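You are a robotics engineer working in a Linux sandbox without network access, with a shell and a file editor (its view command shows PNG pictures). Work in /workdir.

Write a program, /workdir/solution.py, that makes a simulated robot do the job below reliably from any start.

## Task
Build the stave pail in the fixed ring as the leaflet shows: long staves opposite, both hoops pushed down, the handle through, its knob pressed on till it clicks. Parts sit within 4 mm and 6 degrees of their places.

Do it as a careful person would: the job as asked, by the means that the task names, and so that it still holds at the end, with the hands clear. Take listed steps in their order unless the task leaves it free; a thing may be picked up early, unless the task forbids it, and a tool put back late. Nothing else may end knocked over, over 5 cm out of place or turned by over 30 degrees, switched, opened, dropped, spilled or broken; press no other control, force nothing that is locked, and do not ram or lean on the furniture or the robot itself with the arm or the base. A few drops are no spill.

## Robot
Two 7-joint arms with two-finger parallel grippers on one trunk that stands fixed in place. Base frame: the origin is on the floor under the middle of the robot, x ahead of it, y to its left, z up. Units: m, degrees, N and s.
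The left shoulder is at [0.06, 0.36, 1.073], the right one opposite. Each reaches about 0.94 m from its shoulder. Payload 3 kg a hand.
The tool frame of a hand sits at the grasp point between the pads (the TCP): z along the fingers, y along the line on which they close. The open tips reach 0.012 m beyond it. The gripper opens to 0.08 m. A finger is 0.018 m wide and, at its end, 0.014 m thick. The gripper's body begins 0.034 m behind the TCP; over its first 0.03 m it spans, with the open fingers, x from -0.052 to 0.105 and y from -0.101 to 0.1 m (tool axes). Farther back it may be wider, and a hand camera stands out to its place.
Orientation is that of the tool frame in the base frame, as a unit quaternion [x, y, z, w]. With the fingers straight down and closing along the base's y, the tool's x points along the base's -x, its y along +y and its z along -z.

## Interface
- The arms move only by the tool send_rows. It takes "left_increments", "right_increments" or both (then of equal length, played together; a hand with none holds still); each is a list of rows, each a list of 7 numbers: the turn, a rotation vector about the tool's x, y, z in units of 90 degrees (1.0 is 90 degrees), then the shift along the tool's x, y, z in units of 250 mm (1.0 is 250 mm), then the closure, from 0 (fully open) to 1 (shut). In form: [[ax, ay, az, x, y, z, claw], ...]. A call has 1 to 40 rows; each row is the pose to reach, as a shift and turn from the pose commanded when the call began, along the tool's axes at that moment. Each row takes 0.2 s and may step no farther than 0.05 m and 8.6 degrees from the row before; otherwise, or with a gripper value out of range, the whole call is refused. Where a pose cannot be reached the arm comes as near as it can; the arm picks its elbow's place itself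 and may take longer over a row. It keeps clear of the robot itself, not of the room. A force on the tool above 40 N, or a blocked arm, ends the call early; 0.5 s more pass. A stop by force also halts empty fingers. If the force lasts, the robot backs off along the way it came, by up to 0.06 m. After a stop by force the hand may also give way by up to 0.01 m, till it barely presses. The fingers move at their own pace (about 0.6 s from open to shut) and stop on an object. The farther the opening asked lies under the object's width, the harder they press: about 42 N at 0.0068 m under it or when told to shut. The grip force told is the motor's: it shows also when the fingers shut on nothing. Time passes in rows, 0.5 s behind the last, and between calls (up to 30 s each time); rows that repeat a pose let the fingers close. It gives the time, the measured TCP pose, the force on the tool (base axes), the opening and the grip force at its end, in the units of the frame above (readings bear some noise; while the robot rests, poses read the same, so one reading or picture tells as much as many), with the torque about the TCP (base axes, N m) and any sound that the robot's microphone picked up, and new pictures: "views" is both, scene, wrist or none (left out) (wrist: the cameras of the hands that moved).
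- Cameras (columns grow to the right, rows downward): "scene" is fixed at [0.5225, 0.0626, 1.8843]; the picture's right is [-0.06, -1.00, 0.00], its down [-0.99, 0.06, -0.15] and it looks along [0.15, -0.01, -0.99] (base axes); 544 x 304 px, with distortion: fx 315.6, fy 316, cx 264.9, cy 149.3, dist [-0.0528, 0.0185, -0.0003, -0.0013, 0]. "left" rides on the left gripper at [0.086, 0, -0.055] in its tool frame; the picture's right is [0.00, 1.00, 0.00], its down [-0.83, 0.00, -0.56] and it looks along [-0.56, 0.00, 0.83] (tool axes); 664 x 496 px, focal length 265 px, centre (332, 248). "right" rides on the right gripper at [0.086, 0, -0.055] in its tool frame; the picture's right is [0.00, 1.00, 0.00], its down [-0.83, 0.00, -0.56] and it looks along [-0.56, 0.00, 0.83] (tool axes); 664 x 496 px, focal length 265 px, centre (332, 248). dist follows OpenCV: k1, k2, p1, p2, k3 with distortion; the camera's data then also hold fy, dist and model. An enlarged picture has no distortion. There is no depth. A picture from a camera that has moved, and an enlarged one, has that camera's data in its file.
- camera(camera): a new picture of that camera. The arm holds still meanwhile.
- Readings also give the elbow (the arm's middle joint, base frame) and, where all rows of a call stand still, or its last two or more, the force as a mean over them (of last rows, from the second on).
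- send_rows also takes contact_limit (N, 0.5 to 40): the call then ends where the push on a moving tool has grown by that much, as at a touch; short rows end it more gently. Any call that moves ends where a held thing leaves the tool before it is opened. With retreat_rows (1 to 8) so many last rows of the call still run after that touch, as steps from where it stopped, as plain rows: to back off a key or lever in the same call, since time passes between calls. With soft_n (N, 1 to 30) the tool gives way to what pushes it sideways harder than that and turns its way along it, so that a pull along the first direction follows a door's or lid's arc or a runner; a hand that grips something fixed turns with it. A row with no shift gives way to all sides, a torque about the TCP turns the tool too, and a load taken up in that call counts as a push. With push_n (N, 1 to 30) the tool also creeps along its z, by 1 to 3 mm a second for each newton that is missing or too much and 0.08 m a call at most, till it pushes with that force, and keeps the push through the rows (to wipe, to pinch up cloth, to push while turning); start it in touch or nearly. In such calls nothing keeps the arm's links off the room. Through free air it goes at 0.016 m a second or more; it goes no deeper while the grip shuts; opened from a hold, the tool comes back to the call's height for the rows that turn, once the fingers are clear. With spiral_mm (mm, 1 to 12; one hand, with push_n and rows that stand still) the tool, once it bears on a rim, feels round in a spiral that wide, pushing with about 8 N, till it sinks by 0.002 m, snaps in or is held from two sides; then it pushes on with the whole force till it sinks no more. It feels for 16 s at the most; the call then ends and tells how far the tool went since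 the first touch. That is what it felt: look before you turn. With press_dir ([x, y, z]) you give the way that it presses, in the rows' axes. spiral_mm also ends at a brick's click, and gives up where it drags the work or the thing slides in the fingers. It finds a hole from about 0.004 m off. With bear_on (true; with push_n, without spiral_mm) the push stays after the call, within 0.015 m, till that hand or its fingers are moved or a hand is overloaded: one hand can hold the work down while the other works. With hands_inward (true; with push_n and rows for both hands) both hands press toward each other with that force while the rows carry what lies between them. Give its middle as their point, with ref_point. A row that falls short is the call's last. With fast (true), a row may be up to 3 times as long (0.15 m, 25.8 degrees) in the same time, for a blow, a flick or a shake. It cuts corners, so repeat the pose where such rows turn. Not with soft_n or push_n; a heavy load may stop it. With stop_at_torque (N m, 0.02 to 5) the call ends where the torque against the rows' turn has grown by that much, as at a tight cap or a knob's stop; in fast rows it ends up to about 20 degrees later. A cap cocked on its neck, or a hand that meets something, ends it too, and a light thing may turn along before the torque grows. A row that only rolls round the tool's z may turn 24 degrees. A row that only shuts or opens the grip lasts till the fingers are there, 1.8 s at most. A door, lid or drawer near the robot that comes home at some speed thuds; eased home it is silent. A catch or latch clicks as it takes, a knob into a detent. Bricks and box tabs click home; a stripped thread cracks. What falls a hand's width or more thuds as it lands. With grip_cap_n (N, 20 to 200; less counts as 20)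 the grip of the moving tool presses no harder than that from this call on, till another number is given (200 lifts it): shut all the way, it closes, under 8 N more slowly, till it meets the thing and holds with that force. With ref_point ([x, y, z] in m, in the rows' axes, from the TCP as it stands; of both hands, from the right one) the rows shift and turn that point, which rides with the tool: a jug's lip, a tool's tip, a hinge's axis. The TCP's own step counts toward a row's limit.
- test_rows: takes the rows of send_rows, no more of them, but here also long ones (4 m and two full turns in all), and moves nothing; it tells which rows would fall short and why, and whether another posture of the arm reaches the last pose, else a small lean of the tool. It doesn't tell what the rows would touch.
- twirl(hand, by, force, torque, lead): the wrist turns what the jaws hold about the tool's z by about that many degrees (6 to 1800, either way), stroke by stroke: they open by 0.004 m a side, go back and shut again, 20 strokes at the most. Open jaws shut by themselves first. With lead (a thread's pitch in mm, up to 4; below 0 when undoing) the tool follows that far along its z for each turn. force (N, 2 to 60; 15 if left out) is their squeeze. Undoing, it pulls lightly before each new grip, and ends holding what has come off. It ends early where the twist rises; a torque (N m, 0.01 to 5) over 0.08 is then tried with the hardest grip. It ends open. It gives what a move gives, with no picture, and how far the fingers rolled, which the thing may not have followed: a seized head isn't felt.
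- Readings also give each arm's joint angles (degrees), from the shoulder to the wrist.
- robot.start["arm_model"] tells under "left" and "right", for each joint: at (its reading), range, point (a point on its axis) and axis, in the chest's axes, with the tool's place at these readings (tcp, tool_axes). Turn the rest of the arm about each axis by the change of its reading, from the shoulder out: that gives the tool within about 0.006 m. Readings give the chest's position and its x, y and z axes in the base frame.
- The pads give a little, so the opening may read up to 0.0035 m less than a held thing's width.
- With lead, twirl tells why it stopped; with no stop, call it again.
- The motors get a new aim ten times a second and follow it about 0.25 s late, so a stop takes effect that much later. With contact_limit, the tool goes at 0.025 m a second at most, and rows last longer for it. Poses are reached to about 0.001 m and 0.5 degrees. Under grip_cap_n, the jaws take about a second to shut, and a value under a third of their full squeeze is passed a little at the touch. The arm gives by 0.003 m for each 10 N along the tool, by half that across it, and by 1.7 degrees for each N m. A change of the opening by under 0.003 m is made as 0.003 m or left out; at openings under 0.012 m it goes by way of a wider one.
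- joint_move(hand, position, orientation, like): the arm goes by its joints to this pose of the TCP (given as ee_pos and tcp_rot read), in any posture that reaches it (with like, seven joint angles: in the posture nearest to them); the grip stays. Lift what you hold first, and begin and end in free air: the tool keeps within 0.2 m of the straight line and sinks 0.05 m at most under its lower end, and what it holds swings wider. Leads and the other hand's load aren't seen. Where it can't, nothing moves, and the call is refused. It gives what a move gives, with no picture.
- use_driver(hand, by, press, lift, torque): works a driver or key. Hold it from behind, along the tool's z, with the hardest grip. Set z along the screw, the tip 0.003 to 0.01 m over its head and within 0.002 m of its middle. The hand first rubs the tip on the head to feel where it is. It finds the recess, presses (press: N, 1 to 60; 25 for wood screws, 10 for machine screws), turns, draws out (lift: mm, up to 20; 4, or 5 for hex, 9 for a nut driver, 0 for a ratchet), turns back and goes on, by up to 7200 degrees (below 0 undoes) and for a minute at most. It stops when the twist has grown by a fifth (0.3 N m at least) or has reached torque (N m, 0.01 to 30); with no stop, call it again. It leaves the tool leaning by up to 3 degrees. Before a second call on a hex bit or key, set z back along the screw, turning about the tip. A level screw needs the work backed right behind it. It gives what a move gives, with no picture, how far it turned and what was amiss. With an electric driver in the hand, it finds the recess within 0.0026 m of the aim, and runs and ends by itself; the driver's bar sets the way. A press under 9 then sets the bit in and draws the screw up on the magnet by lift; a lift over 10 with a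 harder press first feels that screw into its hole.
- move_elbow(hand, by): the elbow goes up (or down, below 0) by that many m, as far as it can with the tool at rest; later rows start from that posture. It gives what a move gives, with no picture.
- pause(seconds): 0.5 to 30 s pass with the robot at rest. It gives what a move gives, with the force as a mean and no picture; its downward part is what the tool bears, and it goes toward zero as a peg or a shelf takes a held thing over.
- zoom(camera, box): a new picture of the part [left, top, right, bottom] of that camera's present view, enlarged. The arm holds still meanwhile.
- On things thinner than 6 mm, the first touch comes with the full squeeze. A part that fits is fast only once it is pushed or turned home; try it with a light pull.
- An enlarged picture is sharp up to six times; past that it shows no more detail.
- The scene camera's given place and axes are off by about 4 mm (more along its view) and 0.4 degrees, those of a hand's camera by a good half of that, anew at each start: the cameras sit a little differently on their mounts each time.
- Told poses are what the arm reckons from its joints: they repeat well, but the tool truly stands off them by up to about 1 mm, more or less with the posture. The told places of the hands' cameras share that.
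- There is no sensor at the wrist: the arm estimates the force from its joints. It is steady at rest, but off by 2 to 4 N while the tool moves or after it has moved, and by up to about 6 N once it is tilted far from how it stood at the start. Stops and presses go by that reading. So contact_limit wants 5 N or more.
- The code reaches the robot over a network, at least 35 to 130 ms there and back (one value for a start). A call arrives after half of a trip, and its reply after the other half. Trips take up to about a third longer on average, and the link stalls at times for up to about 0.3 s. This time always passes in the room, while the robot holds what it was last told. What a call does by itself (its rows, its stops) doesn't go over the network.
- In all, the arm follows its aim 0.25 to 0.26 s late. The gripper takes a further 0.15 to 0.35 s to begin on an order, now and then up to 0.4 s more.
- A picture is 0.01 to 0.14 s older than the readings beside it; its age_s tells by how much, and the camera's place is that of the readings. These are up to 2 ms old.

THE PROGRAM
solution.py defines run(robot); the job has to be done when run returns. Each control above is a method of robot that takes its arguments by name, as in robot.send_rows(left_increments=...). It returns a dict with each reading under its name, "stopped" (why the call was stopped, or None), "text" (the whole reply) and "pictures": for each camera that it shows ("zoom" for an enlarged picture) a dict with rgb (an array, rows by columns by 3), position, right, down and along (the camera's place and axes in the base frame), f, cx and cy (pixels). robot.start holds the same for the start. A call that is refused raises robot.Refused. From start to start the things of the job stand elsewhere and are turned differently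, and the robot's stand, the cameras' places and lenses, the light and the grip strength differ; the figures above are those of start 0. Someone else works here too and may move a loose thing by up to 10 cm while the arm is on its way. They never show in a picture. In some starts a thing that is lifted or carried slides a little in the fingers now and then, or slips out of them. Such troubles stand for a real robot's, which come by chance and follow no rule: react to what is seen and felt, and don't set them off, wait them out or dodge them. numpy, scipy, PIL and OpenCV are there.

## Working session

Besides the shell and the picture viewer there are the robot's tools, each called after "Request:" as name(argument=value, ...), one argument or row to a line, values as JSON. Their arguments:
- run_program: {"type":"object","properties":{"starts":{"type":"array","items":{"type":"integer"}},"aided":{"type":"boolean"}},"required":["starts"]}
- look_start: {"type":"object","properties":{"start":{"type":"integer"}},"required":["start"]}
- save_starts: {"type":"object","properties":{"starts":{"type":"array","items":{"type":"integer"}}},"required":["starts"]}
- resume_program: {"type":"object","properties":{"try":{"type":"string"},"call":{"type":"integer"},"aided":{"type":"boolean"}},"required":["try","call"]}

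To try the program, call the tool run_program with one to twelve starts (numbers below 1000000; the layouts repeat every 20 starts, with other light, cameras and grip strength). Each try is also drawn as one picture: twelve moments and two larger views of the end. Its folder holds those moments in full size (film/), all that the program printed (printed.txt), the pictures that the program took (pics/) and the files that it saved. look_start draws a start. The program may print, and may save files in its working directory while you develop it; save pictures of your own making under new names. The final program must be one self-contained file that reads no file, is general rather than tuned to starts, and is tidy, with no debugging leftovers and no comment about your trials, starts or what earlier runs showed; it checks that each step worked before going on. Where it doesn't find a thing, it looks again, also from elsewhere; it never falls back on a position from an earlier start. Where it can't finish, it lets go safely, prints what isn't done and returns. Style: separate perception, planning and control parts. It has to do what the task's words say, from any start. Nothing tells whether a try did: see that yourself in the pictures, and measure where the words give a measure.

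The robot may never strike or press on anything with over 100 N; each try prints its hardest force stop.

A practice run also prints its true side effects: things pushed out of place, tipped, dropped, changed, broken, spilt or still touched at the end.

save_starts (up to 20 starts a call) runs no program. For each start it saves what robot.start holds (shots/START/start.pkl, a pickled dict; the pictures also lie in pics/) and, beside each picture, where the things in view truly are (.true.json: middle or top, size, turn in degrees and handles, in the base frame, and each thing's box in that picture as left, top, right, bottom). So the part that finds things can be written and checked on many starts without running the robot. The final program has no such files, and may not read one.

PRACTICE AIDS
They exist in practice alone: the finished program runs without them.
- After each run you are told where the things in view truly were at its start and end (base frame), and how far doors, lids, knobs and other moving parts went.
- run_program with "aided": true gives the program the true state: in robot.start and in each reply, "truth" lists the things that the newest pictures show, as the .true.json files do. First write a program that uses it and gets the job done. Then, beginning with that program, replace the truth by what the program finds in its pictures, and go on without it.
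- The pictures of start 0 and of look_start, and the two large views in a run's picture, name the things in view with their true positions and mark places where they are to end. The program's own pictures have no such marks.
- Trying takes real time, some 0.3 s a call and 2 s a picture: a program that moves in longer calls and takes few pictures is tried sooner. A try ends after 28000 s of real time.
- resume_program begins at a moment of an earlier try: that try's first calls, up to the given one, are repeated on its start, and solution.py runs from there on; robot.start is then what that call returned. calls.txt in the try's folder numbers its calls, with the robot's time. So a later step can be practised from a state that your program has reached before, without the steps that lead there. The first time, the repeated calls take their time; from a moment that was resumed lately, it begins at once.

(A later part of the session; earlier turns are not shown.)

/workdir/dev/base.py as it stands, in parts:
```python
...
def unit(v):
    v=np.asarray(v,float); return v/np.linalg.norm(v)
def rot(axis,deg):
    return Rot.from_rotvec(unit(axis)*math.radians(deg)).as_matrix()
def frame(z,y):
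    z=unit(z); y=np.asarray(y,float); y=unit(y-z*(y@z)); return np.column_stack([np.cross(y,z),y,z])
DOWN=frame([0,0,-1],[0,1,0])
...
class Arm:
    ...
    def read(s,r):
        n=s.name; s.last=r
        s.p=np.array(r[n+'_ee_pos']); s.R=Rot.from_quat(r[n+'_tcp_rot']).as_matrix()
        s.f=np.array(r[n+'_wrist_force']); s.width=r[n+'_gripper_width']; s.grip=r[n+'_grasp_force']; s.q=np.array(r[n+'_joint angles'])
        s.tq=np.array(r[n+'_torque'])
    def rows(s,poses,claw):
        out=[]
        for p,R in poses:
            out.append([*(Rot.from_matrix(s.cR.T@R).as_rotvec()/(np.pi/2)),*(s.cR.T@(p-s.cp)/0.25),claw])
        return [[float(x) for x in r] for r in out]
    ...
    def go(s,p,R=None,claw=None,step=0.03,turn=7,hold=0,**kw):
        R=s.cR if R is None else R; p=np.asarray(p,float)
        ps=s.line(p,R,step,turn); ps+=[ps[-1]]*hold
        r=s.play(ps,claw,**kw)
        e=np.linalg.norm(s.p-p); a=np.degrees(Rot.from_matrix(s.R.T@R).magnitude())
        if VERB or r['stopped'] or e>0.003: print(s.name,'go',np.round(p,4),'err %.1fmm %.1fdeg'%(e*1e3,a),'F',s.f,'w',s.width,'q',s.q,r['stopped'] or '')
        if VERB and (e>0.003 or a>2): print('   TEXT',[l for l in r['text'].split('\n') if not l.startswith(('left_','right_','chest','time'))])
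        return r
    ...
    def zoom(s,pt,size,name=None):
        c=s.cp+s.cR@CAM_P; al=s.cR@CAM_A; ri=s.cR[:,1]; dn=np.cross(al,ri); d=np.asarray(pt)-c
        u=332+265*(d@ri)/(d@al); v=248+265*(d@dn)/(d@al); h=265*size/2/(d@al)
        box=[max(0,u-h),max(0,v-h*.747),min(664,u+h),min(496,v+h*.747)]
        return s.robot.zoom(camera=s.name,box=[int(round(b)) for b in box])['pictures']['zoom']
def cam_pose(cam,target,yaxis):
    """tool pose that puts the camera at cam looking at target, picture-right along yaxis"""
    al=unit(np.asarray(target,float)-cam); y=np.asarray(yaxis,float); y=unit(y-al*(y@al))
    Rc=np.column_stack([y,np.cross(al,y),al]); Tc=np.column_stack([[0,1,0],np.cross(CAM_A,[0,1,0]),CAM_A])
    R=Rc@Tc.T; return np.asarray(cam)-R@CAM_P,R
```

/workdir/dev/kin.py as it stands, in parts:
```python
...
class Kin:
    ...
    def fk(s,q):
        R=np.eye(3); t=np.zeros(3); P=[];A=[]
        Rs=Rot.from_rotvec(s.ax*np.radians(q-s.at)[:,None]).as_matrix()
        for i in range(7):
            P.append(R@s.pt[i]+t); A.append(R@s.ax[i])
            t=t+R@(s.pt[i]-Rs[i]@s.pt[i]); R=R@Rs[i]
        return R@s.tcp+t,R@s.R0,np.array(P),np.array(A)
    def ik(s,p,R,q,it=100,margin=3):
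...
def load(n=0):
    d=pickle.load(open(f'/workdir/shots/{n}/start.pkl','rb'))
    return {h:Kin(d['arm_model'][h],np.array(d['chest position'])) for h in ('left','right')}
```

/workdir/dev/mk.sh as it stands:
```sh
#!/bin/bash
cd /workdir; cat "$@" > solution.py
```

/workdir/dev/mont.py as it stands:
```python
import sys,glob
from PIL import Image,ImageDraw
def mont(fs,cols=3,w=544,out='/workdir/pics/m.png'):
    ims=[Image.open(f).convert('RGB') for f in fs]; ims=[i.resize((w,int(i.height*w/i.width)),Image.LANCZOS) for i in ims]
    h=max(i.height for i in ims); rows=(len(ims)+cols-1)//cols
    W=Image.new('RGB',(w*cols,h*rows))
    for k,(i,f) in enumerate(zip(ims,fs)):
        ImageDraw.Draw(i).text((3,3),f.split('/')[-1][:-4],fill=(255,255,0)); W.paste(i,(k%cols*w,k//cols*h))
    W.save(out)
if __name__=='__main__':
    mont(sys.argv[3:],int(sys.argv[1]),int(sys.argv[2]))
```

```bash
cd /workdir/dev; cat > b2.py <<'E'
LEAN=math.tan(math.radians(3))
def T4(p=(0,0,0),R=np.eye(3)):
    T=np.eye(4); T[:3,:3]=R; T[:3,3]=p; return T
def Rz(d): return rot([0,0,1],d)
SH={'left':np.array([0.06,0.36,1.073]),'right':np.array([0.06,-0.36,1.073])}
def margin(hand,T):
    d=T[:3,3]-SH[hand]; a=d@T[:3,2]; b=np.linalg.norm(d-a*T[:3,2]); return 0.719-np.hypot(a-.207,b-.088)
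def split(R):
    z=R[:,2]; ax=np.cross([0,0,-1.],z); s=np.linalg.norm(ax); tv=ax/s*math.atan2(s,-z[2]) if s>1e-9 else np.zeros(3)
    M=Rot.from_rotvec(-tv).as_matrix()@R@DOWN.T; yaw=math.degrees(math.atan2(M[1,0],M[0,0]))
    return tv,(yaw+120)%360-120
def join(tv,yaw): return Rot.from_rotvec(tv).as_matrix()@Rz(yaw)@DOWN
def _line(s,p,R,step=0.03,turn=7):
    t0,y0=split(s.cR); t1,y1=split(R)
    n=max(1,int(np.ceil(max(np.linalg.norm(p-s.cp)/step,np.hypot(np.degrees(np.linalg.norm(t1-t0)),y1-y0)/turn*1.0))))
    while True:
        ps=[(s.cp+(p-s.cp)*t,join(t0+(t1-t0)*t,y0+(y1-y0)*t)) for t in np.arange(1,n+1)/n]
        Rs=[s.cR]+[x[1] for x in ps]
        if max(np.degrees(Rot.from_matrix(a.T@b).magnitude()) for a,b in zip(Rs,Rs[1:]))<8.3: return ps
        n+=1
Arm.line=_line
def _play(s,poses,claw=None,**kw):
    if claw is not None: s.claw=claw
    while poses:
        k=0
        while k<min(40,len(poses)) and Rot.from_matrix(s.cR.T@poses[k][1]).magnitude()<2.6: k+=1
        part,poses=poses[:k],poses[k:]
        r=s.robot.send_rows(**{s.name+'_increments':s.rows(part,s.claw)},**kw); s.read(r)
        if r['stopped']:
            s.cp,s.cR=s.p.copy(),s.R.copy(); break
        s.cp,s.cR=part[-1][0].copy(),part[-1][1].copy()
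    return r
Arm.play=_play
def to(A,T,dz=0,back=0,**kw): return A.go(T[:3,3]+[0,0,dz]-back*T[:3,2],T[:3,:3],**kw)
UP=unit([-LEAN,0,1]); NRM=unit([1,0,LEAN]); TAN=np.array([0,1.,0])
def face(phi,flip,off,depth=0.012):
    h=0.125-depth+0.012
    return T4([0.0746-LEAN*h,off,h],frame(rot(NRM,phi)@-UP,NRM*flip))
def edge(psi,flip,off,h):
    return T4([0.0755-LEAN*h+off,0,h],frame(rot(TAN,psi)@-UP,TAN*flip))
C=(0.81,0.1)
def slot(az,rs=0,beta=0,side=0,dr=0):
    piv=np.array([0.079,0,0.008]); d=Rz(18*side)@[1,0,0]; Q=rot(np.cross([0,0,1],d),-beta)
    return T4([C[0],C[1],0.755+rs],Rz(az))@T4(piv-Q@piv+d*dr,Q)
def rack(x,y): return T4([x+(0.0706 if x>.8 else 0.0728),y,0.748],Rz(180))
def cl(w): return 1-w/0.08
def report(robot,tag,near=0.13):
    r=robot.camera(camera='scene'); out=[]
    for t in r['truth']:
        c=np.array(t['centre']); d=c[:2]-C
        if np.linalg.norm(d)<near and t['name']!='pail bottom':
            if 'stave' in t['name']: out.append('%s az%.0f r%.1f z%.3f t%d y%d'%(t['name'][0],np.degrees(np.arctan2(d[1],d[0])),np.linalg.norm(d)*1e3,t['foot_top_z'][0],t['tilt'],t['yaw']))
            else: out.append('%s %s t%d %s'%(t['name'],t['centre'],t['tilt'],t['foot_top_z']))
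        elif t['name']=='pail bottom' and (np.linalg.norm(d)>0.0005 or t['yaw']!=-90): out.append('B %s %s'%(t['centre'],t['yaw']))
    print(tag,' | '.join(out)); return r
def park(A):
    A.go([0.5,0.45 if A.name=='left' else -0.45,1.05],DOWN,step=0.045,turn=8)
def arms(robot): return Arm(robot,'left'),Arm(robot,'right')
E
cat > t2.py <<'E'
VERB=True
def run(robot):
    L,A=arms(robot); park(L)
    G=edge(42,-1,0,0.165); P=rack(0.854,-0.263)@G
    print(split(P[:3,:3]),margin('right',P),margin('right',slot(-90)@G),split((slot(-90)@G)[:3,:3]))
    to(A,P,dz=0.06,claw=0); to(A,P,step=0.015); to(A,P,claw=1)
    to(A,P,dz=0.06,step=0.015); to(A,P,dz=0.15)
    S=slot(-90)@G
    to(A,S,dz=0.15); to(A,S,dz=0.025); to(A,S,dz=0.001,step=0.004,contact_limit=8)
    to(A,S,dz=0.001,claw=0.1); to(A,S,back=0.05); report(robot,'long1'); to(A,S,back=0.05,dz=0.1); park(A)
    G=edge(75,-1,0,0.17); P=rack(0.854,-0.097)@G
    print(split(P[:3,:3]),margin('left',P),margin('left',slot(90)@G),split((slot(90)@G)[:3,:3]))
    to(L,P,dz=0.12,back=0.06,claw=0); to(L,P,back=0.04);  to(L,P,step=0.015); to(L,P,claw=1)
    to(L,P,dz=0.06,step=0.015); to(L,P,dz=0.22)
    S=slot(90)@G
    to(L,S,dz=0.22); to(L,S,dz=0.025); to(L,S,dz=0.001,step=0.004,contact_limit=8)
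    to(L,S,dz=0.001,claw=0.1); to(L,S,back=0.05); report(robot,'long2'); to(L,S,back=0.05,dz=0.1); park(L)
E
cat > chk.py <<'E'
import sys; sys.path.insert(0,'/workdir/dev')
exec(open('/workdir/dev/base.py').read()); exec(open('/workdir/dev/b2.py').read())
E
python3 - <<'E'
exec(open('/workdir/dev/chk.py').read())
for psi in (40,42,45,50):
  for fl in (1,-1):
    G=edge(psi,fl,0,0.165); P=rack(0.854,-0.263)@G; S=slot(-90)@G
    print(psi,fl,P[:3,2],P[:3,0],split(P[:3,:3])[1],margin('right',P),margin('right',S),split(S[:3,:3])[1])
for psi in (60,70,75,80,85):
  for fl in (1,-1):
    G=edge(psi,fl,0,0.17); P=rack(0.854,-0.097)@G; S=slot(90)@G
    print(psi,fl,P[:3,2],P[:3,0],split(P[:3,:3])[1],margin('left',P),margin('left',S),split(S[:3,:3])[1])
E
```

```text
40 1 [ 0.6018 -0.     -0.7986] [ 0.7986 -0.      0.6018] 180.0 0.10774044906068658 0.00845797624221456 -89.99999999999999
40 -1 [ 0.6018 -0.     -0.7986] [-0.7986  0.     -0.6018] 0.0 0.10774044906068658 0.00845797624221456 90.0
42 1 [ 0.6293 -0.     -0.7771] [ 0.7771 -0.      0.6293] 180.0 0.110964331213943 0.010219597839292272 -89.99999999999999
42 -1 [ 0.6293 -0.     -0.7771] [-0.7771  0.     -0.6293] 0.0 0.110964331213943 0.010219597839292272 90.0
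45 1 [ 0.6691 -0.     -0.7431] [ 0.7431 -0.      0.6691] 180.0 0.11517918494047041 0.012654412016187222 -89.99999999999999
45 -1 [ 0.6691 -0.     -0.7431] [-0.7431  0.     -0.6691] 0.0 0.11517918494047041 0.012654412016187222 90.0
50 1 [ 0.7314 -0.     -0.682 ] [ 0.682  -0.      0.7314] 180.0 0.12049324324956623 0.016150834425644467 -89.99999999999999
50 -1 [ 0.7314 -0.     -0.682 ] [-0.682   0.     -0.7314] 0.0 0.12049324324956623 0.016150834425644467 90.0
60 1 [ 0.8387 -0.     -0.5446] [ 0.5446 -0.      0.8387] 180.0 0.0037406577313997547 0.055797113172913027 90.0
60 -1 [ 0.8387 -0.     -0.5446] [-0.5446  0.     -0.8387] 0.0 0.0037406577313997547 0.055797113172913027 -90.00000000000001
70 1 [ 0.9205 -0.     -0.3907] [ 0.3907 -0.      0.9205] 180.0 0.008129635024728743 0.05392404273800944 90.0
70 -1 [ 0.9205 -0.     -0.3907] [-0.3907  0.     -0.9205] 0.0 0.008129635024728743 0.05392404273800944 -90.00000000000001
75 1 [ 0.9511 -0.     -0.309 ] [ 0.309  -0.      0.9511] 180.0 0.009108732844235079 0.05225402302980264 90.0
75 -1 [ 0.9511 -0.     -0.309 ] [-0.309   0.     -0.9511] 0.0 0.009108732844235079 0.05225402302980264 -90.00000000000001
80 1 [ 0.9744 -0.     -0.225 ] [ 0.225  -0.      0.9744] 180.0 0.009525318563587293 0.050107445782344495 90.0
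80 -1 [ 0.9744 -0.     -0.225 ] [-0.225   0.     -0.9744] 0.0 0.009525318563587293 0.050107445782344495 -90.00000000000001
85 1 [ 0.9903 -0.     -0.1392] [ 0.1392 -0.      0.9903] 180.0 0.009481465048232107 0.04749754184172472 90.0
85 -1 [ 0.9903 -0.     -0.1392] [-0.1392  0.     -0.9903] 0.0 0.009481465048232107 0.04749754184172472 -90.00000000000001
```

```bash
cd /workdir/dev; sed -i 's/G=edge(75,-1,0,0.17)/G=edge(70,1,0,0.17)/' t2.py; ./mk.sh dev/base.py dev/b2.py dev/t2.py
```

```text
(no output)
```

Request:
run_program(
  starts=[16],
  aided=true,
)

```text
start 16: the program ran to its end; ended at 58 s after 29 calls; force stops 0; side effects: none; picture: runs/009_start16/film.png
truly, at the start (base frame, m): long stave middle [0.854, -0.263, 0.843], turned -180.0 degrees; short stave middle [0.785, -0.18, 0.81], turned -180.0 degrees; short stave middle [0.785, -0.097, 0.81], turned -180.0 degrees; short stave middle [0.717, -0.263, 0.81], turned -180.0 degrees; short stave middle [0.717, -0.18, 0.81], turned -180.0 degrees; long stave middle [0.854, -0.097, 0.843], turned -180.0 degrees; short stave middle [0.717, -0.097, 0.81], turned -180.0 degrees; short stave middle [0.649, -0.263, 0.81], turned -180.0 degrees; short stave middle [0.649, -0.18, 0.81], turned -180.0 degrees; short stave middle [0.649, -0.097, 0.81], turned -180.0 degrees; broad hoop middle [0.883, 0.339, 0.749], turned -89.0 degrees; narrow hoop middle [0.692, 0.448, 0.746], turned -91.0 degrees; pail handle middle [0.644, 0.134, 0.758], turned 0.0 degrees; handle knob middle [0.632, -0.026, 0.75], turned 18.0 degrees; pail bottom middle [0.81, 0.1, 0.761], turned -90.0 degrees
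truly, at the end (base frame, m): long stave middle [0.863, -0.261, 0.843], turned 180.0 degrees; short stave middle [0.785, -0.18, 0.81], turned -180.0 degrees; short stave middle [0.785, -0.097, 0.81], turned -180.0 degrees; short stave middle [0.717, -0.263, 0.81], turned -180.0 degrees; short stave middle [0.717, -0.18, 0.81], turned -180.0 degrees; long stave middle [0.854, -0.097, 0.843], turned -180.0 degrees; short stave middle [0.717, -0.097, 0.81], turned -180.0 degrees; short stave middle [0.649, -0.263, 0.81], turned -180.0 degrees; short stave middle [0.649, -0.18, 0.81], turned -180.0 degrees; short stave middle [0.649, -0.097, 0.81], turned -180.0 degrees; broad hoop middle [0.883, 0.339, 0.749], turned -89.0 degrees; narrow hoop middle [0.692, 0.448, 0.746], turned -91.0 degrees; pail handle middle [0.644, 0.134, 0.758], turned 0.0 degrees; handle knob middle [0.632, -0.026, 0.75], turned 18.0 degrees
 go [ 0.858 -0.097  0.918] err 243.7mm 49.7deg F [-0.8  1.   1. ] w 0.08 q [-95.4 -81.4 103.6 102.2 110.1  29.   99.8] 
   TEXT ["left joints allow a turn about the tool's z of: [310.0, -20.0]"]
left go [ 0.858 -0.097  0.918] err 243.8mm 49.7deg F [-0.8  1.1  0.9] w 0.0 q [-95.4 -81.4 103.6 102.3 110.1  29.   99.8] 
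   TEXT ["left joints allow a turn about the tool's z of: [310.0, -20.0]"]
left go [ 0.858 -0.097  0.978] err 204.6mm 49.8deg F [ 0.8  1.2 -0.5] w 0.0 q [-94.5 -79.8 100.4  98.9  99.3  30.6 110.1] 
   TEXT ["left joints allow a turn about the tool's z of: [320.0, -10.0]"]
left go [ 0.858 -0.097  1.138] err 207.8mm 49.7deg F [0.5 1.2 0.7] w 0.0 q [-94.5 -79.3  96.8  94.6  90.8  33.7 119. ] 
   TEXT ['left hand out of reach, approached as far as the arm can: row 3 (row 3: joint 7 at its end (1 is at the shoulder); short by 0.024 m and 0.0 degrees)', "left joints allow a turn about the tool's z of: [330.0, 0.0]"]
left go [0.81   0.1666 1.145 ] err 37.7mm 63.5deg F [ 1.   0.1 -0.7] w 0.0 q [-149.8  -65.9  107.1   26.3   68.3  100.4  108.3] 
   TEXT ['left hand out of reach, approached as far as the arm can: row 11 (row 11: the arm is stretched; short by 0.008 m and 3.0 degrees)', "left joints allow a turn about the tool's z of: [320.0, -10.0]"]
left go [0.81   0.1666 0.95  ] err 170.8mm 63.4deg F [0.2 0.4 1.5] w 0.0 q [-131.4  -58.7  104.5   79.    62.    82.2   77.9] 
   TEXT ["left joints allow a turn about the tool's z of: [300.0, -40.0]"]
left go [0.81   0.1666 0.926 ] err 195.4mm 63.5deg F [-0.7  0.1  2. ] w 0.0 q [-131.9  -58.9  104.7   81.2   62.3   81.    75.5] 
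   TEXT ["left joints allow a turn about the tool's z of: [300.0, -40.0]"]
left go [0.81   0.1666 0.926 ] err 195.3mm 63.5deg F [-0.8  0.1  1.9] w 0.0722 q [-131.9  -58.9  104.7   81.1   62.3   81.    75.5] 
   TEXT ["left joints allow a turn about the tool's z of: [300.0, -40.0]"]
left go [0.81   0.2126 0.9445] err 177.7mm 63.5deg F [-0.1  0.9  1. ] w 0.0722 q [-132.4  -56.1  102.2   78.4   59.8   85.3   76.6] 
   TEXT ["left joints allow a turn about the tool's z of: [300.0, -40.0]"]
long2 
left go [0.81   0.2126 1.0445] err 78.3mm 63.6deg F [0.  1.7 0.3] w 0.0722 q [-133.8  -56.5  103.3   64.1   59.4   91.5   88.2] 
   TEXT ["left joints allow a turn about the tool's z of: [310.0, -30.0]"]
left go [0.5  0.45 1.05] err 300.4mm 63.4deg F [1.7 0.9 1.1] w 0.0722 q [-66.3 -56.3  64.3 109.5 -13.4  98.2  -3. ] 
   TEXT ["left joints allow a turn about the tool's z of: [240.0, -150.0]"]
```

```bash
cd /workdir; cut -c1-260 runs/009_start16/printed.txt | head -40
```

```text
left go [0.5  0.45 1.05] err 0.8mm 0.3deg F [0.  0.1 1. ] w 0.08 q [  4.2 -16.  -15.3 138.9  -4.8  56.7  -8. ] 
(array([-0.    , -0.6807, -0.    ]), 0.0) 0.110964331213943 0.010219597839292272 (array([0.6807, 0.    , 0.    ]), 90.0)
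right go [ 0.8577 -0.263   0.973 ] err 0.3mm 0.2deg F [ 0.5 -1.4  2.1] w 0.08 q [  7.6  38.5  -1.8  91.9 -15.6  11.3  21. ] 
right go [ 0.8577 -0.263   0.913 ] err 0.4mm 0.2deg F [-0.7 -1.6  2.5] w 0.08 q [  9.2  44.6  -4.2  91.3 -16.2   5.7  22.8] 
right go [ 0.8577 -0.263   0.913 ] err 0.4mm 0.1deg F [-0.6 -1.5  2.8] w 0.0433 q [  9.2  44.6  -4.3  91.3 -16.2   5.7  22.9] 
right go [ 0.8577 -0.263   0.973 ] err 15.8mm 0.2deg F [-0.6 -1.5  1.9] w 0.0172 q [  8.3  40.1  -2.8  92.  -15.6   9.5  21.4] stopped in row 4 (right hand): the held thing left the tool; the commanded pose is now the measured one
   TEXT ["right joints allow a turn about the tool's z of: [150.0, -260.0]", 'stopped in row 4 (right hand): the held thing left the tool; the commanded pose is now the measured one']
right go [ 0.8577 -0.263   1.063 ] err 0.4mm 0.1deg F [ 0.3 -1.5  1.2] w 0.0 q [  6.2  31.5   0.6  89.8 -13.2  20.4  17.6] 
right go [0.81   0.0331 1.07  ] err 2.2mm 0.4deg F [-2.  -2.2 -0.7] w 0.0 q [  7.3  70.7  54.8  26.3 -15.6  74.8 -65.3] 
right go [0.81   0.0331 0.945 ] err 0.9mm 0.2deg F [-1.8 -2.   0.9] w 0.0 q [  3.2  69.6  42.7  45.9  -2.6  57.9 -72.6] 
right go [0.81   0.0331 0.921 ] err 0.5mm 0.1deg F [-1.1 -2.4  1.5] w 0.0 q [  3.4  71.4  42.3  46.1  -2.7  56.3 -73.6] 
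right go [0.81   0.0331 0.921 ] err 0.4mm 0.1deg F [-1.  -2.2  1.4] w 0.0722 q [  3.4  71.4  42.3  46.1  -2.7  56.3 -73.6] 
right go [0.81   0.0017 0.9589] err 1.1mm 0.1deg F [-0.7 -2.2 -0.2] w 0.0722 q [ -1.9  65.2  43.5  53.4  -1.5  56.9 -73.9] 
long1 
right go [0.81   0.0017 1.0589] err 0.6mm 0.1deg F [-2.  -2.5  0.6] w 0.0722 q [  0.7  61.2  43.6  44.2  -1.1  67.5 -69.7] 
right go [ 0.5  -0.45  1.05] err 0.4mm 0.1deg F [ 0.8 -0.9  1. ] w 0.0722 q [-45.6 -18.4  32.5 138.6  11.7  57.6 -20.8] 
(array([-0.    , -1.1694, -0.    ]), 180.0) 0.008129635024728743 0.05392404273800944 (array([-1.1694,  0.    ,  0.    ]), 90.0)
left go [ 0.8028 -0.097   1.0614] err 161.9mm 49.7deg F [-0.9  0.2  0.3] w 0.08 q [-85.6 -79.8  89.9 103.5  91.3  39.  118.6] 
   TEXT ['left hand out of reach, approached as far as the arm can: row 1 (row 1: joint 7 at its end (1 is at the shoulder); short by 0.022 m and 7.0 degrees)', "left joints allow a turn about the tool's z of: [330.0, 0.0]"]
left go [ 0.8212 -0.097   0.9336] err 242.2mm 49.7deg F [-1.5 -0.7  0. ] w 0.08 q [-89.5 -78.4 101.2 109.2 109.2  30.   98.7] 
   TEXT ["left joints allow a turn about the tool's z of: [310.0, -20.0]"]
left go [ 0.858 -0.097  0.918] err 243.7mm 49.7deg F [-0.8  1.   1. ] w 0.08 q [-95.4 -81.4 103.6 102.2 110.1  29.   99.8] 
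   TEXT ["left joints allow a turn about the tool's z of: [310.0, -20.0]"]
left go [ 0.858 -0.097  0.918] err 243.8mm 49.7deg F [-0.8  1.1  0.9] w 0.0 q [-95.4 -81.4 103.6 102.3 110.1  29.   99.8] 
   TEXT ["left joints allow a turn about the tool's z of: [310.0, -20.0]"]
left go [ 0.858 -0.097  0.978] err 204.6mm 49.8deg F [ 0.8  1.2 -0.5] w 0.0 q [-94.5 -79.8 100.4  98.9  99.3  30.6 110.1] 
   TEXT ["left joints allow a turn about the tool's z of: [320.0, -10.0]"]
left go [ 0.858 -0.097  1.138] err 207.8mm 49.7deg F [0.5 1.2 0.7] w 0.0 q [-94.5 -79.3  96.8  94.6  90.8  33.7 119. ] 
   TEXT ['left hand out of reach, approached as far as the arm can: row 3 (row 3: joint 7 at its end (1 is at the shoulder); short by 0.024 m and 0.0 degrees)', "left joints allow a turn about the tool's z of: [330.0, 0.0]"]
left go [0.81   0.1666 1.145 ] err 37.7mm 63.5deg F [ 1.   0.1 -0.7] w 0.0 q [-149.8  -65.9  107.1   26.3   68.3  100.4  108.3] 
   TEXT ['left hand out of reach, approached as far as the arm can: row 11 (row 11: the arm is stretched; short by 0.008 m and 3.0 degrees)', "left joints allow a turn about the tool's z of: [320.0, -10.0]"]
left go [0.81   0.1666 0.95  ] err 170.8mm 63.4deg F [0.2 0.4 1.5] w 0.0 q [-131.4  -58.7  104.5   79.    62.    82.2   77.9] 
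   TEXT ["left joints allow a turn about the tool's z of: [300.0, -40.0]"]
left go [0.81   0.1666 0.926 ] err 195.4mm 63.5deg F [-0.7  0.1  2. ] w 0.0 q [-131.9  -58.9  104.7   81.2   62.3   81.    75.5] 
   TEXT ["left joints allow a turn about the tool's z of: [300.0, -40.0]"]
left go [0.81   0.1666 0.926 ] err 195.3mm 63.5deg F [-0.8  0.1  1.9] w 0.0722 q [-131.9  -58.9  104.7   81.1   62.3   81.    75.5] 
   TEXT ["left joints allow a turn about the tool's z of: [300.0, -40.0]"]
left go [0.81   0.2126 0.9445] err 177.7mm 63.5deg F [-0.1  0.9  1. ] w 0.0722 q [-132.4  -56.1  102.2   78.4   59.8   85.3   76.6] 
   TEXT ["left joints allow a turn about the tool's z of: [300.0, -40.0]"]
long2 
```

```bash
cd /workdir; python3 - <<'E'
import pickle,numpy as np
np.set_printoptions(suppress=True,precision=4,linewidth=200)
d=pickle.load(open('shots/0/start.pkl','rb'))
for h in ('left','right'):
    m=d['arm_model'][h]
    for k in m: print(h,k,np.array(m[k]).tolist())
E
sed -n 1,30p runs/009_start16/calls.txt | cut -c1-250
```

```text
left at [7.33, 8.85, 5.9, 105.97, -0.99, 65.29, 13.59]
left range [[-164.0, 164.0], [-99.0, 99.0], [-164.0, 164.0], [6.0, 174.0], [-164.0, 164.0], [-33.0, 179.0], [-209.0, 119.0]]
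left point [[0.06, 0.36, 0.0], [0.06, 0.36, 0.0], [0.1082, 0.3538, 0.3122], [0.1876, 0.335, 0.2996], [0.5604, 0.2464, 0.2136], [0.5604, 0.2464, 0.2136], [0.6458, 0.2258, 0.1065]]
left axis [[0.0, 0.0, -1.0], [0.1276, 0.9918, 0.0], [-0.1526, 0.0196, -0.9881], [0.2277, 0.9736, -0.0158], [-0.8826, 0.2132, 0.419], [0.2347, 0.9721, -0.0002], [0.0011, -0.0001, 1.0]]
left slides [False, False, False, False, False, False, False]
left tcp [0.6457, 0.2258, 0.0065]
left tool_axes [[-1.0, -0.0003, 0.0011], [-0.0003, 1.0, 0.0001], [-0.0011, 0.0001, -1.0]]
right at [6.03, 2.76, 5.19, 126.59, -0.48, 50.72, 11.44]
right range [[-164.0, 164.0], [-99.0, 99.0], [-164.0, 164.0], [6.0, 174.0], [-164.0, 164.0], [-33.0, 179.0], [-209.0, 119.0]]
right point [[0.06, -0.36, 0.0], [0.06, -0.36, 0.0], [0.0751, -0.3584, 0.3156], [0.1559, -0.3424, 0.3117], [0.4984, -0.2736, 0.1321], [0.4984, -0.2736, 0.1321], [0.5846, -0.2563, 0.025]]
right axis [[0.0, 0.0, 1.0], [-0.1051, 0.9945, 0.0], [0.0478, 0.0051, 0.9988], [-0.1946, 0.9809, 0.0044], [0.7581, 0.1532, -0.6339], [-0.1998, 0.9798, -0.0021], [-0.0006, -0.0023, -1.0]]
right slides [False, False, False, False, False, False, False]
right tcp [0.5845, -0.2565, -0.075]
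right tool_axes [[-1.0, -0.0014, 0.0006], [-0.0014, 1.0, -0.0023], [-0.0006, -0.0023, -1.0]]
1 2.0 s send_rows
2 5.3 s send_rows
3 6.9 s send_rows
4 9.0 s send_rows
5 10.2 s send_rows
6 11.6 s send_rows
7 16.2 s send_rows
8 17.8 s send_rows
9 19.8 s send_rows
10 21.2 s send_rows
11 23.0 s send_rows
12 23.1 s camera
13 24.5 s send_rows
14 28.0 s send_rows
15 34.9 s send_rows
16 35.7 s send_rows
17 37.3 s send_rows
18 38.5 s send_rows
19 40.1 s send_rows
20 41.5 s send_rows
21 42.7 s send_rows
22 46.0 s send_rows
23 48.1 s send_rows
24 50.1 s send_rows
25 51.5 s send_rows
26 52.5 s send_rows
27 52.6 s camera
28 54.0 s send_rows
29 57.6 s send_rows
```

```bash
cd /workdir/dev; python3 - <<'E'
s=open('b2.py').read()
s=s.replace("def split(R):","def split(R,hand='right'):").replace("return tv,(yaw+120)%360-120","lo=120 if hand=='right' else 240\n    return tv,(yaw+lo)%360-lo").replace("t0,y0=split(s.cR); t1,y1=split(R)","t0,y0=split(s.cR,s.name); t1,y1=split(R,s.name)")
open('b2.py','w').write(s)
E
python3 - <<'E'
exec(open('/workdir/dev/chk.py').read())
from kin import *
K=load()
def path(hand,Ts):
    k=K[hand]; q=k.at.copy(); p,R,_,_=k.fk(q)
    for T in Ts:
        t0,y0=split(R,hand); t1,y1=split(T[:3,:3],hand); worst=0; lo=q.copy(); hi=q.copy()
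        for t in np.linspace(0,1,40):
            q,e=k.ik(p+(T[:3,3]-p)*t,join(t0+(t1-t0)*t,y0+(y1-y0)*t),q,margin=0); worst=max(worst,e); lo=np.minimum(lo,q); hi=np.maximum(hi,q)
        p,R=T[:3,3],T[:3,:3]; print(np.round(p,3),'yaw',round(y1),np.round(q),'worst %.4f'%worst,'q6min',round(lo[5]))
def up(T,dz,back=0): S=T.copy(); S[:3,3]+=np.array([0,0,dz])-back*T[:3,2]; return S
for psi in (65,75):
    G=edge(psi,1,0,0.17); P=rack(0.854,-0.097)@G; S=slot(90)@G
    path('left',[T4([.6,.2,1.1],Rz(-170)@DOWN),up(P,.12,.06),P,up(P,.2),up(S,.2),S])
E
```

```text
[0.6 0.2 1.1] yaw -170 [   3.    2.   14.  112.   -0.   66. -153.] worst 0.0000 q6min 65
[ 0.805 -0.097  1.066] yaw -180 [ 36.  46.  -4.  67. -70.  29. -93.] worst 0.0000 q6min 28
[ 0.858 -0.097  0.918] yaw -180 [ 32.  75.  -4.  36. -67.  28. -96.] worst 0.0001 q6min 27
[ 0.858 -0.097  1.118] yaw -180 [  30.   60.    5.   39.  -59.   37. -115.] worst 0.0001 q6min 28
[0.81  0.167 1.125] yaw 90 [-14.  44.  26.  64.  46.  74.  82.] worst 0.0001 q6min 24
[0.81  0.167 0.925] yaw 90 [-13.  56.  25.  70.  47.  64.  67.] worst 0.0000 q6min 64
[0.6 0.2 1.1] yaw -170 [   3.    2.   14.  112.   -0.   66. -153.] worst 0.0000 q6min 65
[ 0.801 -0.097  1.057] yaw -180 [ 38.  46.  -7.  69. -91.  30. -71.] worst 0.0000 q6min 25
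[ 0.858 -0.097  0.918] yaw -180 [ 33.  75.  -5.  38. -89.  28. -75.] worst 0.0001 q6min 28
[ 0.858 -0.097  1.118] yaw -180 [ 31.  57.   3.  45. -78.  32. -96.] worst 0.0000 q6min 28
[0.81  0.167 1.125] yaw 90 [-26.  50.  46.  67.  41.  70.  81.] worst 0.0000 q6min 14
[0.81  0.167 0.925] yaw 90 [-24.  65.  43.  69.  39.  63.  67.] worst 0.0000 q6min 63
```

```bash
cd /workdir/dev; cat > t2.py <<'E'
VERB=False
def longs(robot,L,A):
    park(L)
    G=edge(42,-1,0,0.165); P=rack(0.854,-0.263)@G
    to(A,P,dz=0.06,claw=0); to(A,P,step=0.015); to(A,P,claw=1)
    to(A,P,dz=0.06,step=0.015); to(A,P,dz=0.15)
    S=slot(-90)@G
    to(A,S,dz=0.12); to(A,S,dz=0.025); to(A,S,dz=0.001,step=0.004,contact_limit=8); print(A.f)
    to(A,S,dz=0.001,claw=0.1); to(A,S,back=0.05); report(robot,'long1'); to(A,S,back=0.05,dz=0.1); park(A)
    G=edge(68,1,0,0.17); P=rack(0.854,-0.097)@G
    L.go([.6,.2,1.1],Rz(-170)@DOWN,step=.045,turn=8)
    to(L,P,dz=0.12,back=0.06,claw=0); to(L,P,back=0.04);  to(L,P,step=0.015); to(L,P,claw=1); print(L.q,L.width)
    to(L,P,dz=0.06,step=0.015); to(L,P,dz=0.24)
    S=slot(90)@G
    to(L,S,dz=0.24); to(L,S,dz=0.025); to(L,S,dz=0.001,step=0.004,contact_limit=8); print(L.f,L.q)
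    to(L,S,dz=0.001,claw=0.1); to(L,S,back=0.05); report(robot,'long2'); to(L,S,back=0.05,dz=0.1); park(L)
def run(robot):
    L,A=arms(robot); longs(robot,L,A); report(robot,'end')
E
./mk.sh dev/base.py dev/b2.py dev/t2.py
```

```text
(no output)
```

Request:
run_program(
  starts=[1],
  aided=true,
)

```text
start 1: the program ran to its end; ended at 63 s after 33 calls; force stops 0; side effects: none; picture: runs/010_start1/film.png
truly, at the start (base frame, m): long stave middle [0.854, -0.263, 0.843], turned -180.0 degrees; short stave middle [0.785, -0.18, 0.81], turned -180.0 degrees; short stave middle [0.785, -0.097, 0.81], turned -180.0 degrees; short stave middle [0.717, -0.263, 0.81], turned -180.0 degrees; short stave middle [0.717, -0.18, 0.81], turned -180.0 degrees; long stave middle [0.854, -0.097, 0.843], turned -180.0 degrees; short stave middle [0.717, -0.097, 0.81], turned -180.0 degrees; short stave middle [0.649, -0.263, 0.81], turned -180.0 degrees; short stave middle [0.649, -0.18, 0.81], turned -180.0 degrees; short stave middle [0.649, -0.097, 0.81], turned -180.0 degrees; broad hoop middle [0.87, 0.335, 0.749], turned -90.0 degrees; narrow hoop middle [0.688, 0.414, 0.746], turned -86.0 degrees; pail handle middle [0.644, 0.134, 0.758], turned 0.0 degrees; handle knob middle [0.671, 0.014, 0.75], turned -19.0 degrees; pail bottom middle [0.81, 0.1, 0.761], turned -90.0 degrees
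truly, at the end (base frame, m): long stave middle [0.809, 0.029, 0.85], turned -90.0 degrees; short stave middle [0.785, -0.18, 0.81], turned -180.0 degrees; short stave middle [0.785, -0.097, 0.81], turned -180.0 degrees; short stave middle [0.717, -0.263, 0.81], turned -180.0 degrees; short stave middle [0.717, -0.18, 0.81], turned -180.0 degrees; long stave middle [0.808, 0.172, 0.85], turned 90.0 degrees; short stave middle [0.717, -0.097, 0.81], turned -180.0 degrees; short stave middle [0.649, -0.263, 0.81], turned -180.0 degrees; short stave middle [0.649, -0.18, 0.81], turned -180.0 degrees; short stave middle [0.649, -0.097, 0.81], turned -180.0 degrees; broad hoop middle [0.87, 0.335, 0.749], turned -90.0 degrees; narrow hoop middle [0.688, 0.414, 0.746], turned -86.0 degrees; pail handle middle [0.644, 0.134, 0.758], turned 0.0 degrees; handle knob middle [0.671, 0.014, 0.75], turned -19.0 degrees
[ 0.9 -0.2  1.2]
long1 l az-91 r71.0 z0.755 t0 y-90 | B [0.81, 0.101, 0.761] -90.0
[ 38.3  76.1 -20.3  38.2 -56.3  23.1 -92.4] 0.0425
left go [0.81   0.1666 0.926 ] err 10.0mm 0.2deg F [2.1 0.3 1.9] w 0.0425 q [-5.8 54.2 12.9 68.7 59.6 70.4 63.3] stopped in row 7 (left hand): the force on the tool changed by as much as was asked; the commanded pose now lies on the row's line, as far along as the tool got
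[2.1 0.3 1.9] [-5.8 54.2 12.9 68.7 59.6 70.4 63.3]
long2 l az-91 r71.0 z0.755 t0 y-90 | l az92 r72.0 z0.755 t0 y90 | B [0.81, 0.101, 0.761] -90.0
end l az-91 r71.0 z0.755 t0 y-90 | l az92 r72.0 z0.755 t0 y90
```

```bash
cd /workdir/dev; python3 - <<'E'
exec(open('/workdir/dev/chk.py').read())
from kin import *
K=load()
def q(T,hand='left'):
    k=K[hand]; q=k.at.copy(); p,R,_,_=k.fk(q); t0,y0=split(R,hand); t1,y1=split(T[:3,:3],hand)
    for t in np.linspace(0,1,20): q,e=k.ik(p+(T[:3,3]-p)*t,join(t0+(t1-t0)*t,y0+(y1-y0)*t),q,margin=0)
    return 'm%.0f yaw%.0f q7 %.0f e%.4f'%(margin(hand,T)*1e3,y1,q[6],e)
for name,G,S in [('-18 edge',edge(-16,1,.004,.125),slot(-18,.02)),('-18 edge f-1',edge(-16,-1,.004,.125),slot(-18,.02)),('-18 edge',edge(-20,1,.004,.125),slot(-18,.018,-2)),('-18 face',face(0,1,0),slot(-18,.008,9,-1)),('-18 face',face(0,-1,0),slot(-18,.008,9,-1)),
  ('-54',face(18,-1,.012),slot(-54,.018,4,-1)),('-54',face(12,-1,.008),slot(-54,.012,6,-1)),('-54',face(12,1,.008),slot(-54,.012,6,-1)),('18',face(-24,1,-.012),slot(18,.006)),('18',face(-26,1,-.004),slot(18,.006)),('54',face(-6,1,-.012),slot(54,.008)),
  ('234',face(10,1,0),slot(234,.006)),('126',face(-10,-1,0),slot(126,.006)),('198',face(-5,1,0),slot(198,.002)),('162',face(0,-1,0),slot(162,.002))]:
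    print(name,'| slot',q(S@G),'| stage',q(rack(.649,-.097)@G),'| stage2',q(rack(.649,-.083)@G))
E
```

```text
-18 edge | slot m3 yaw-18 q7 3 e0.0001 | stage m4 yaw-180 q7 -139 e0.0001 | stage2 m12 yaw-180 q7 -138 e0.0000
-18 edge f-1 | slot m3 yaw-198 q7 -171 e0.0001 | stage m4 yaw0 q7 36 e0.0001 | stage2 m12 yaw0 q7 36 e0.0000
-18 edge | slot m4 yaw-18 q7 4 e0.0000 | stage m-9 yaw-180 q7 -143 e0.0084 | stage2 m-1 yaw-180 q7 -143 e0.0006
-18 face | slot m2 yaw-108 q7 -86 e0.0001 | stage m49 yaw90 q7 119 e0.0001 | stage2 m57 yaw90 q7 119 e0.0001
-18 face | slot m2 yaw72 q7 88 e0.0001 | stage m49 yaw-90 q7 -45 e0.0000 | stage2 m57 yaw-90 q7 -46 e0.0000
-54 | slot m4 yaw37 q7 64 e0.0000 | stage m79 yaw-90 q7 -55 e0.0000 | stage2 m87 yaw-90 q7 -56 e0.0000
-54 | slot m3 yaw37 q7 60 e0.0001 | stage m70 yaw-90 q7 -51 e0.0000 | stage2 m78 yaw-90 q7 -52 e0.0000
-54 | slot m3 yaw-143 q7 -114 e0.0001 | stage m70 yaw90 q7 119 e0.0000 | stage2 m78 yaw90 q7 118 e0.0000
18 | slot m2 yaw-73 q7 -63 e0.0001 | stage m-0 yaw89 q7 119 e0.0136 | stage2 m9 yaw89 q7 119 e0.0010
18 | slot m9 yaw-73 q7 -65 e0.0000 | stage m-10 yaw89 q7 119 e0.0396 | stage2 m-1 yaw89 q7 119 e0.0186
54 | slot m3 yaw-36 q7 -19 e0.0001 | stage m43 yaw90 q7 119 e0.0001 | stage2 m51 yaw90 q7 119 e0.0001
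234 | slot m62 yaw-216 q7 -180 e0.0000 | stage m70 yaw90 q7 119 e0.0001 | stage2 m78 yaw90 q7 119 e0.0000
126 | slot m81 yaw-144 q7 -111 e0.0000 | stage m26 yaw-90 q7 -43 e0.0000 | stage2 m35 yaw-90 q7 -43 e0.0000
198 | slot m46 yaw108 q7 119 e0.0001 | stage m38 yaw90 q7 119 e0.0001 | stage2 m46 yaw90 q7 119 e0.0001
162 | slot m70 yaw-108 q7 -81 e0.0000 | stage m49 yaw-90 q7 -45 e0.0000 | stage2 m57 yaw-90 q7 -46 e0.0000
```

```bash
cd /workdir/dev; cat > t3.py <<'E'
VERB=False
def run(robot):
    L,A=arms(robot); park(L)
    p,R=cam_pose(np.array([0.66,-0.45,0.90]),[0.66,-0.30,0.76],[1,0,0])
    print(p,split(R))
    A.go(p+[0,0,0.1],R); A.go(p,R); A.zoom([0.655,-0.305,0.765],0.08); A.zoom([0.72,-0.305,0.765],0.08); A.zoom([0.69,-0.305,0.765],0.2)
    p,R=cam_pose(np.array([0.65,-0.22,1.02]),[0.65,-0.22,0.76],[1,0,0])
    A.go(A.cp+[0,0,0.15]); A.go(p,R); A.zoom([0.65,-0.22,0.765],0.1); A.zoom([0.718,-0.22,0.765],0.1)
E
./mk.sh dev/base.py dev/b2.py dev/t3.py
```

```text
(no output)
```

Request:
run_program(
  starts=[1],
  aided=true,
)

```text
start 1: the program ran to its end; ended at 11 s after 10 calls; force stops 0; side effects: none; picture: runs/011_start1/film.png
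truly, at the start (base frame, m): long stave middle [0.854, -0.263, 0.843], turned -180.0 degrees; short stave middle [0.785, -0.18, 0.81], turned -180.0 degrees; short stave middle [0.785, -0.097, 0.81], turned -180.0 degrees; short stave middle [0.717, -0.263, 0.81], turned -180.0 degrees; short stave middle [0.717, -0.18, 0.81], turned -180.0 degrees; long stave middle [0.854, -0.097, 0.843], turned -180.0 degrees; short stave middle [0.717, -0.097, 0.81], turned -180.0 degrees; short stave middle [0.649, -0.263, 0.81], turned -180.0 degrees; short stave middle [0.649, -0.18, 0.81], turned -180.0 degrees; short stave middle [0.649, -0.097, 0.81], turned -180.0 degrees; broad hoop middle [0.87, 0.335, 0.749], turned -90.0 degrees; narrow hoop middle [0.688, 0.414, 0.746], turned -86.0 degrees; pail handle middle [0.644, 0.134, 0.758], turned 0.0 degrees; handle knob middle [0.671, 0.014, 0.75], turned -19.0 degrees; pail bottom middle [0.81, 0.1, 0.761], turned -90.0 degrees
truly, at the end (base frame, m): long stave middle [0.854, -0.263, 0.843], turned -180.0 degrees; short stave middle [0.785, -0.18, 0.81], turned -180.0 degrees; short stave middle [0.785, -0.097, 0.81], turned -180.0 degrees; short stave middle [0.717, -0.263, 0.81], turned -180.0 degrees; short stave middle [0.717, -0.18, 0.81], turned -180.0 degrees; long stave middle [0.854, -0.097, 0.843], turned -180.0 degrees; short stave middle [0.717, -0.097, 0.81], turned -180.0 degrees; short stave middle [0.649, -0.263, 0.81], turned -180.0 degrees; short stave middle [0.649, -0.18, 0.81], turned -180.0 degrees; short stave middle [0.649, -0.097, 0.81], turned -180.0 degrees; broad hoop middle [0.87, 0.335, 0.749], turned -90.0 degrees; narrow hoop middle [0.688, 0.414, 0.746], turned -86.0 degrees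; pail handle middle [0.644, 0.134, 0.758], turned 0.0 degrees; handle knob middle [0.671, 0.014, 0.75], turned -19.0 degrees; pail bottom middle [0.81, 0.1, 0.761], turned -90.0 degrees
[ 0.66   -0.4089  0.8066] (array([1.4165, 0.    , 0.    ]), -90.0)
```

```bash
cd /workdir; python3 dev/mont.py 3 600 runs/011_start1/pics/*zoom.png
```

```text
(no output)
```

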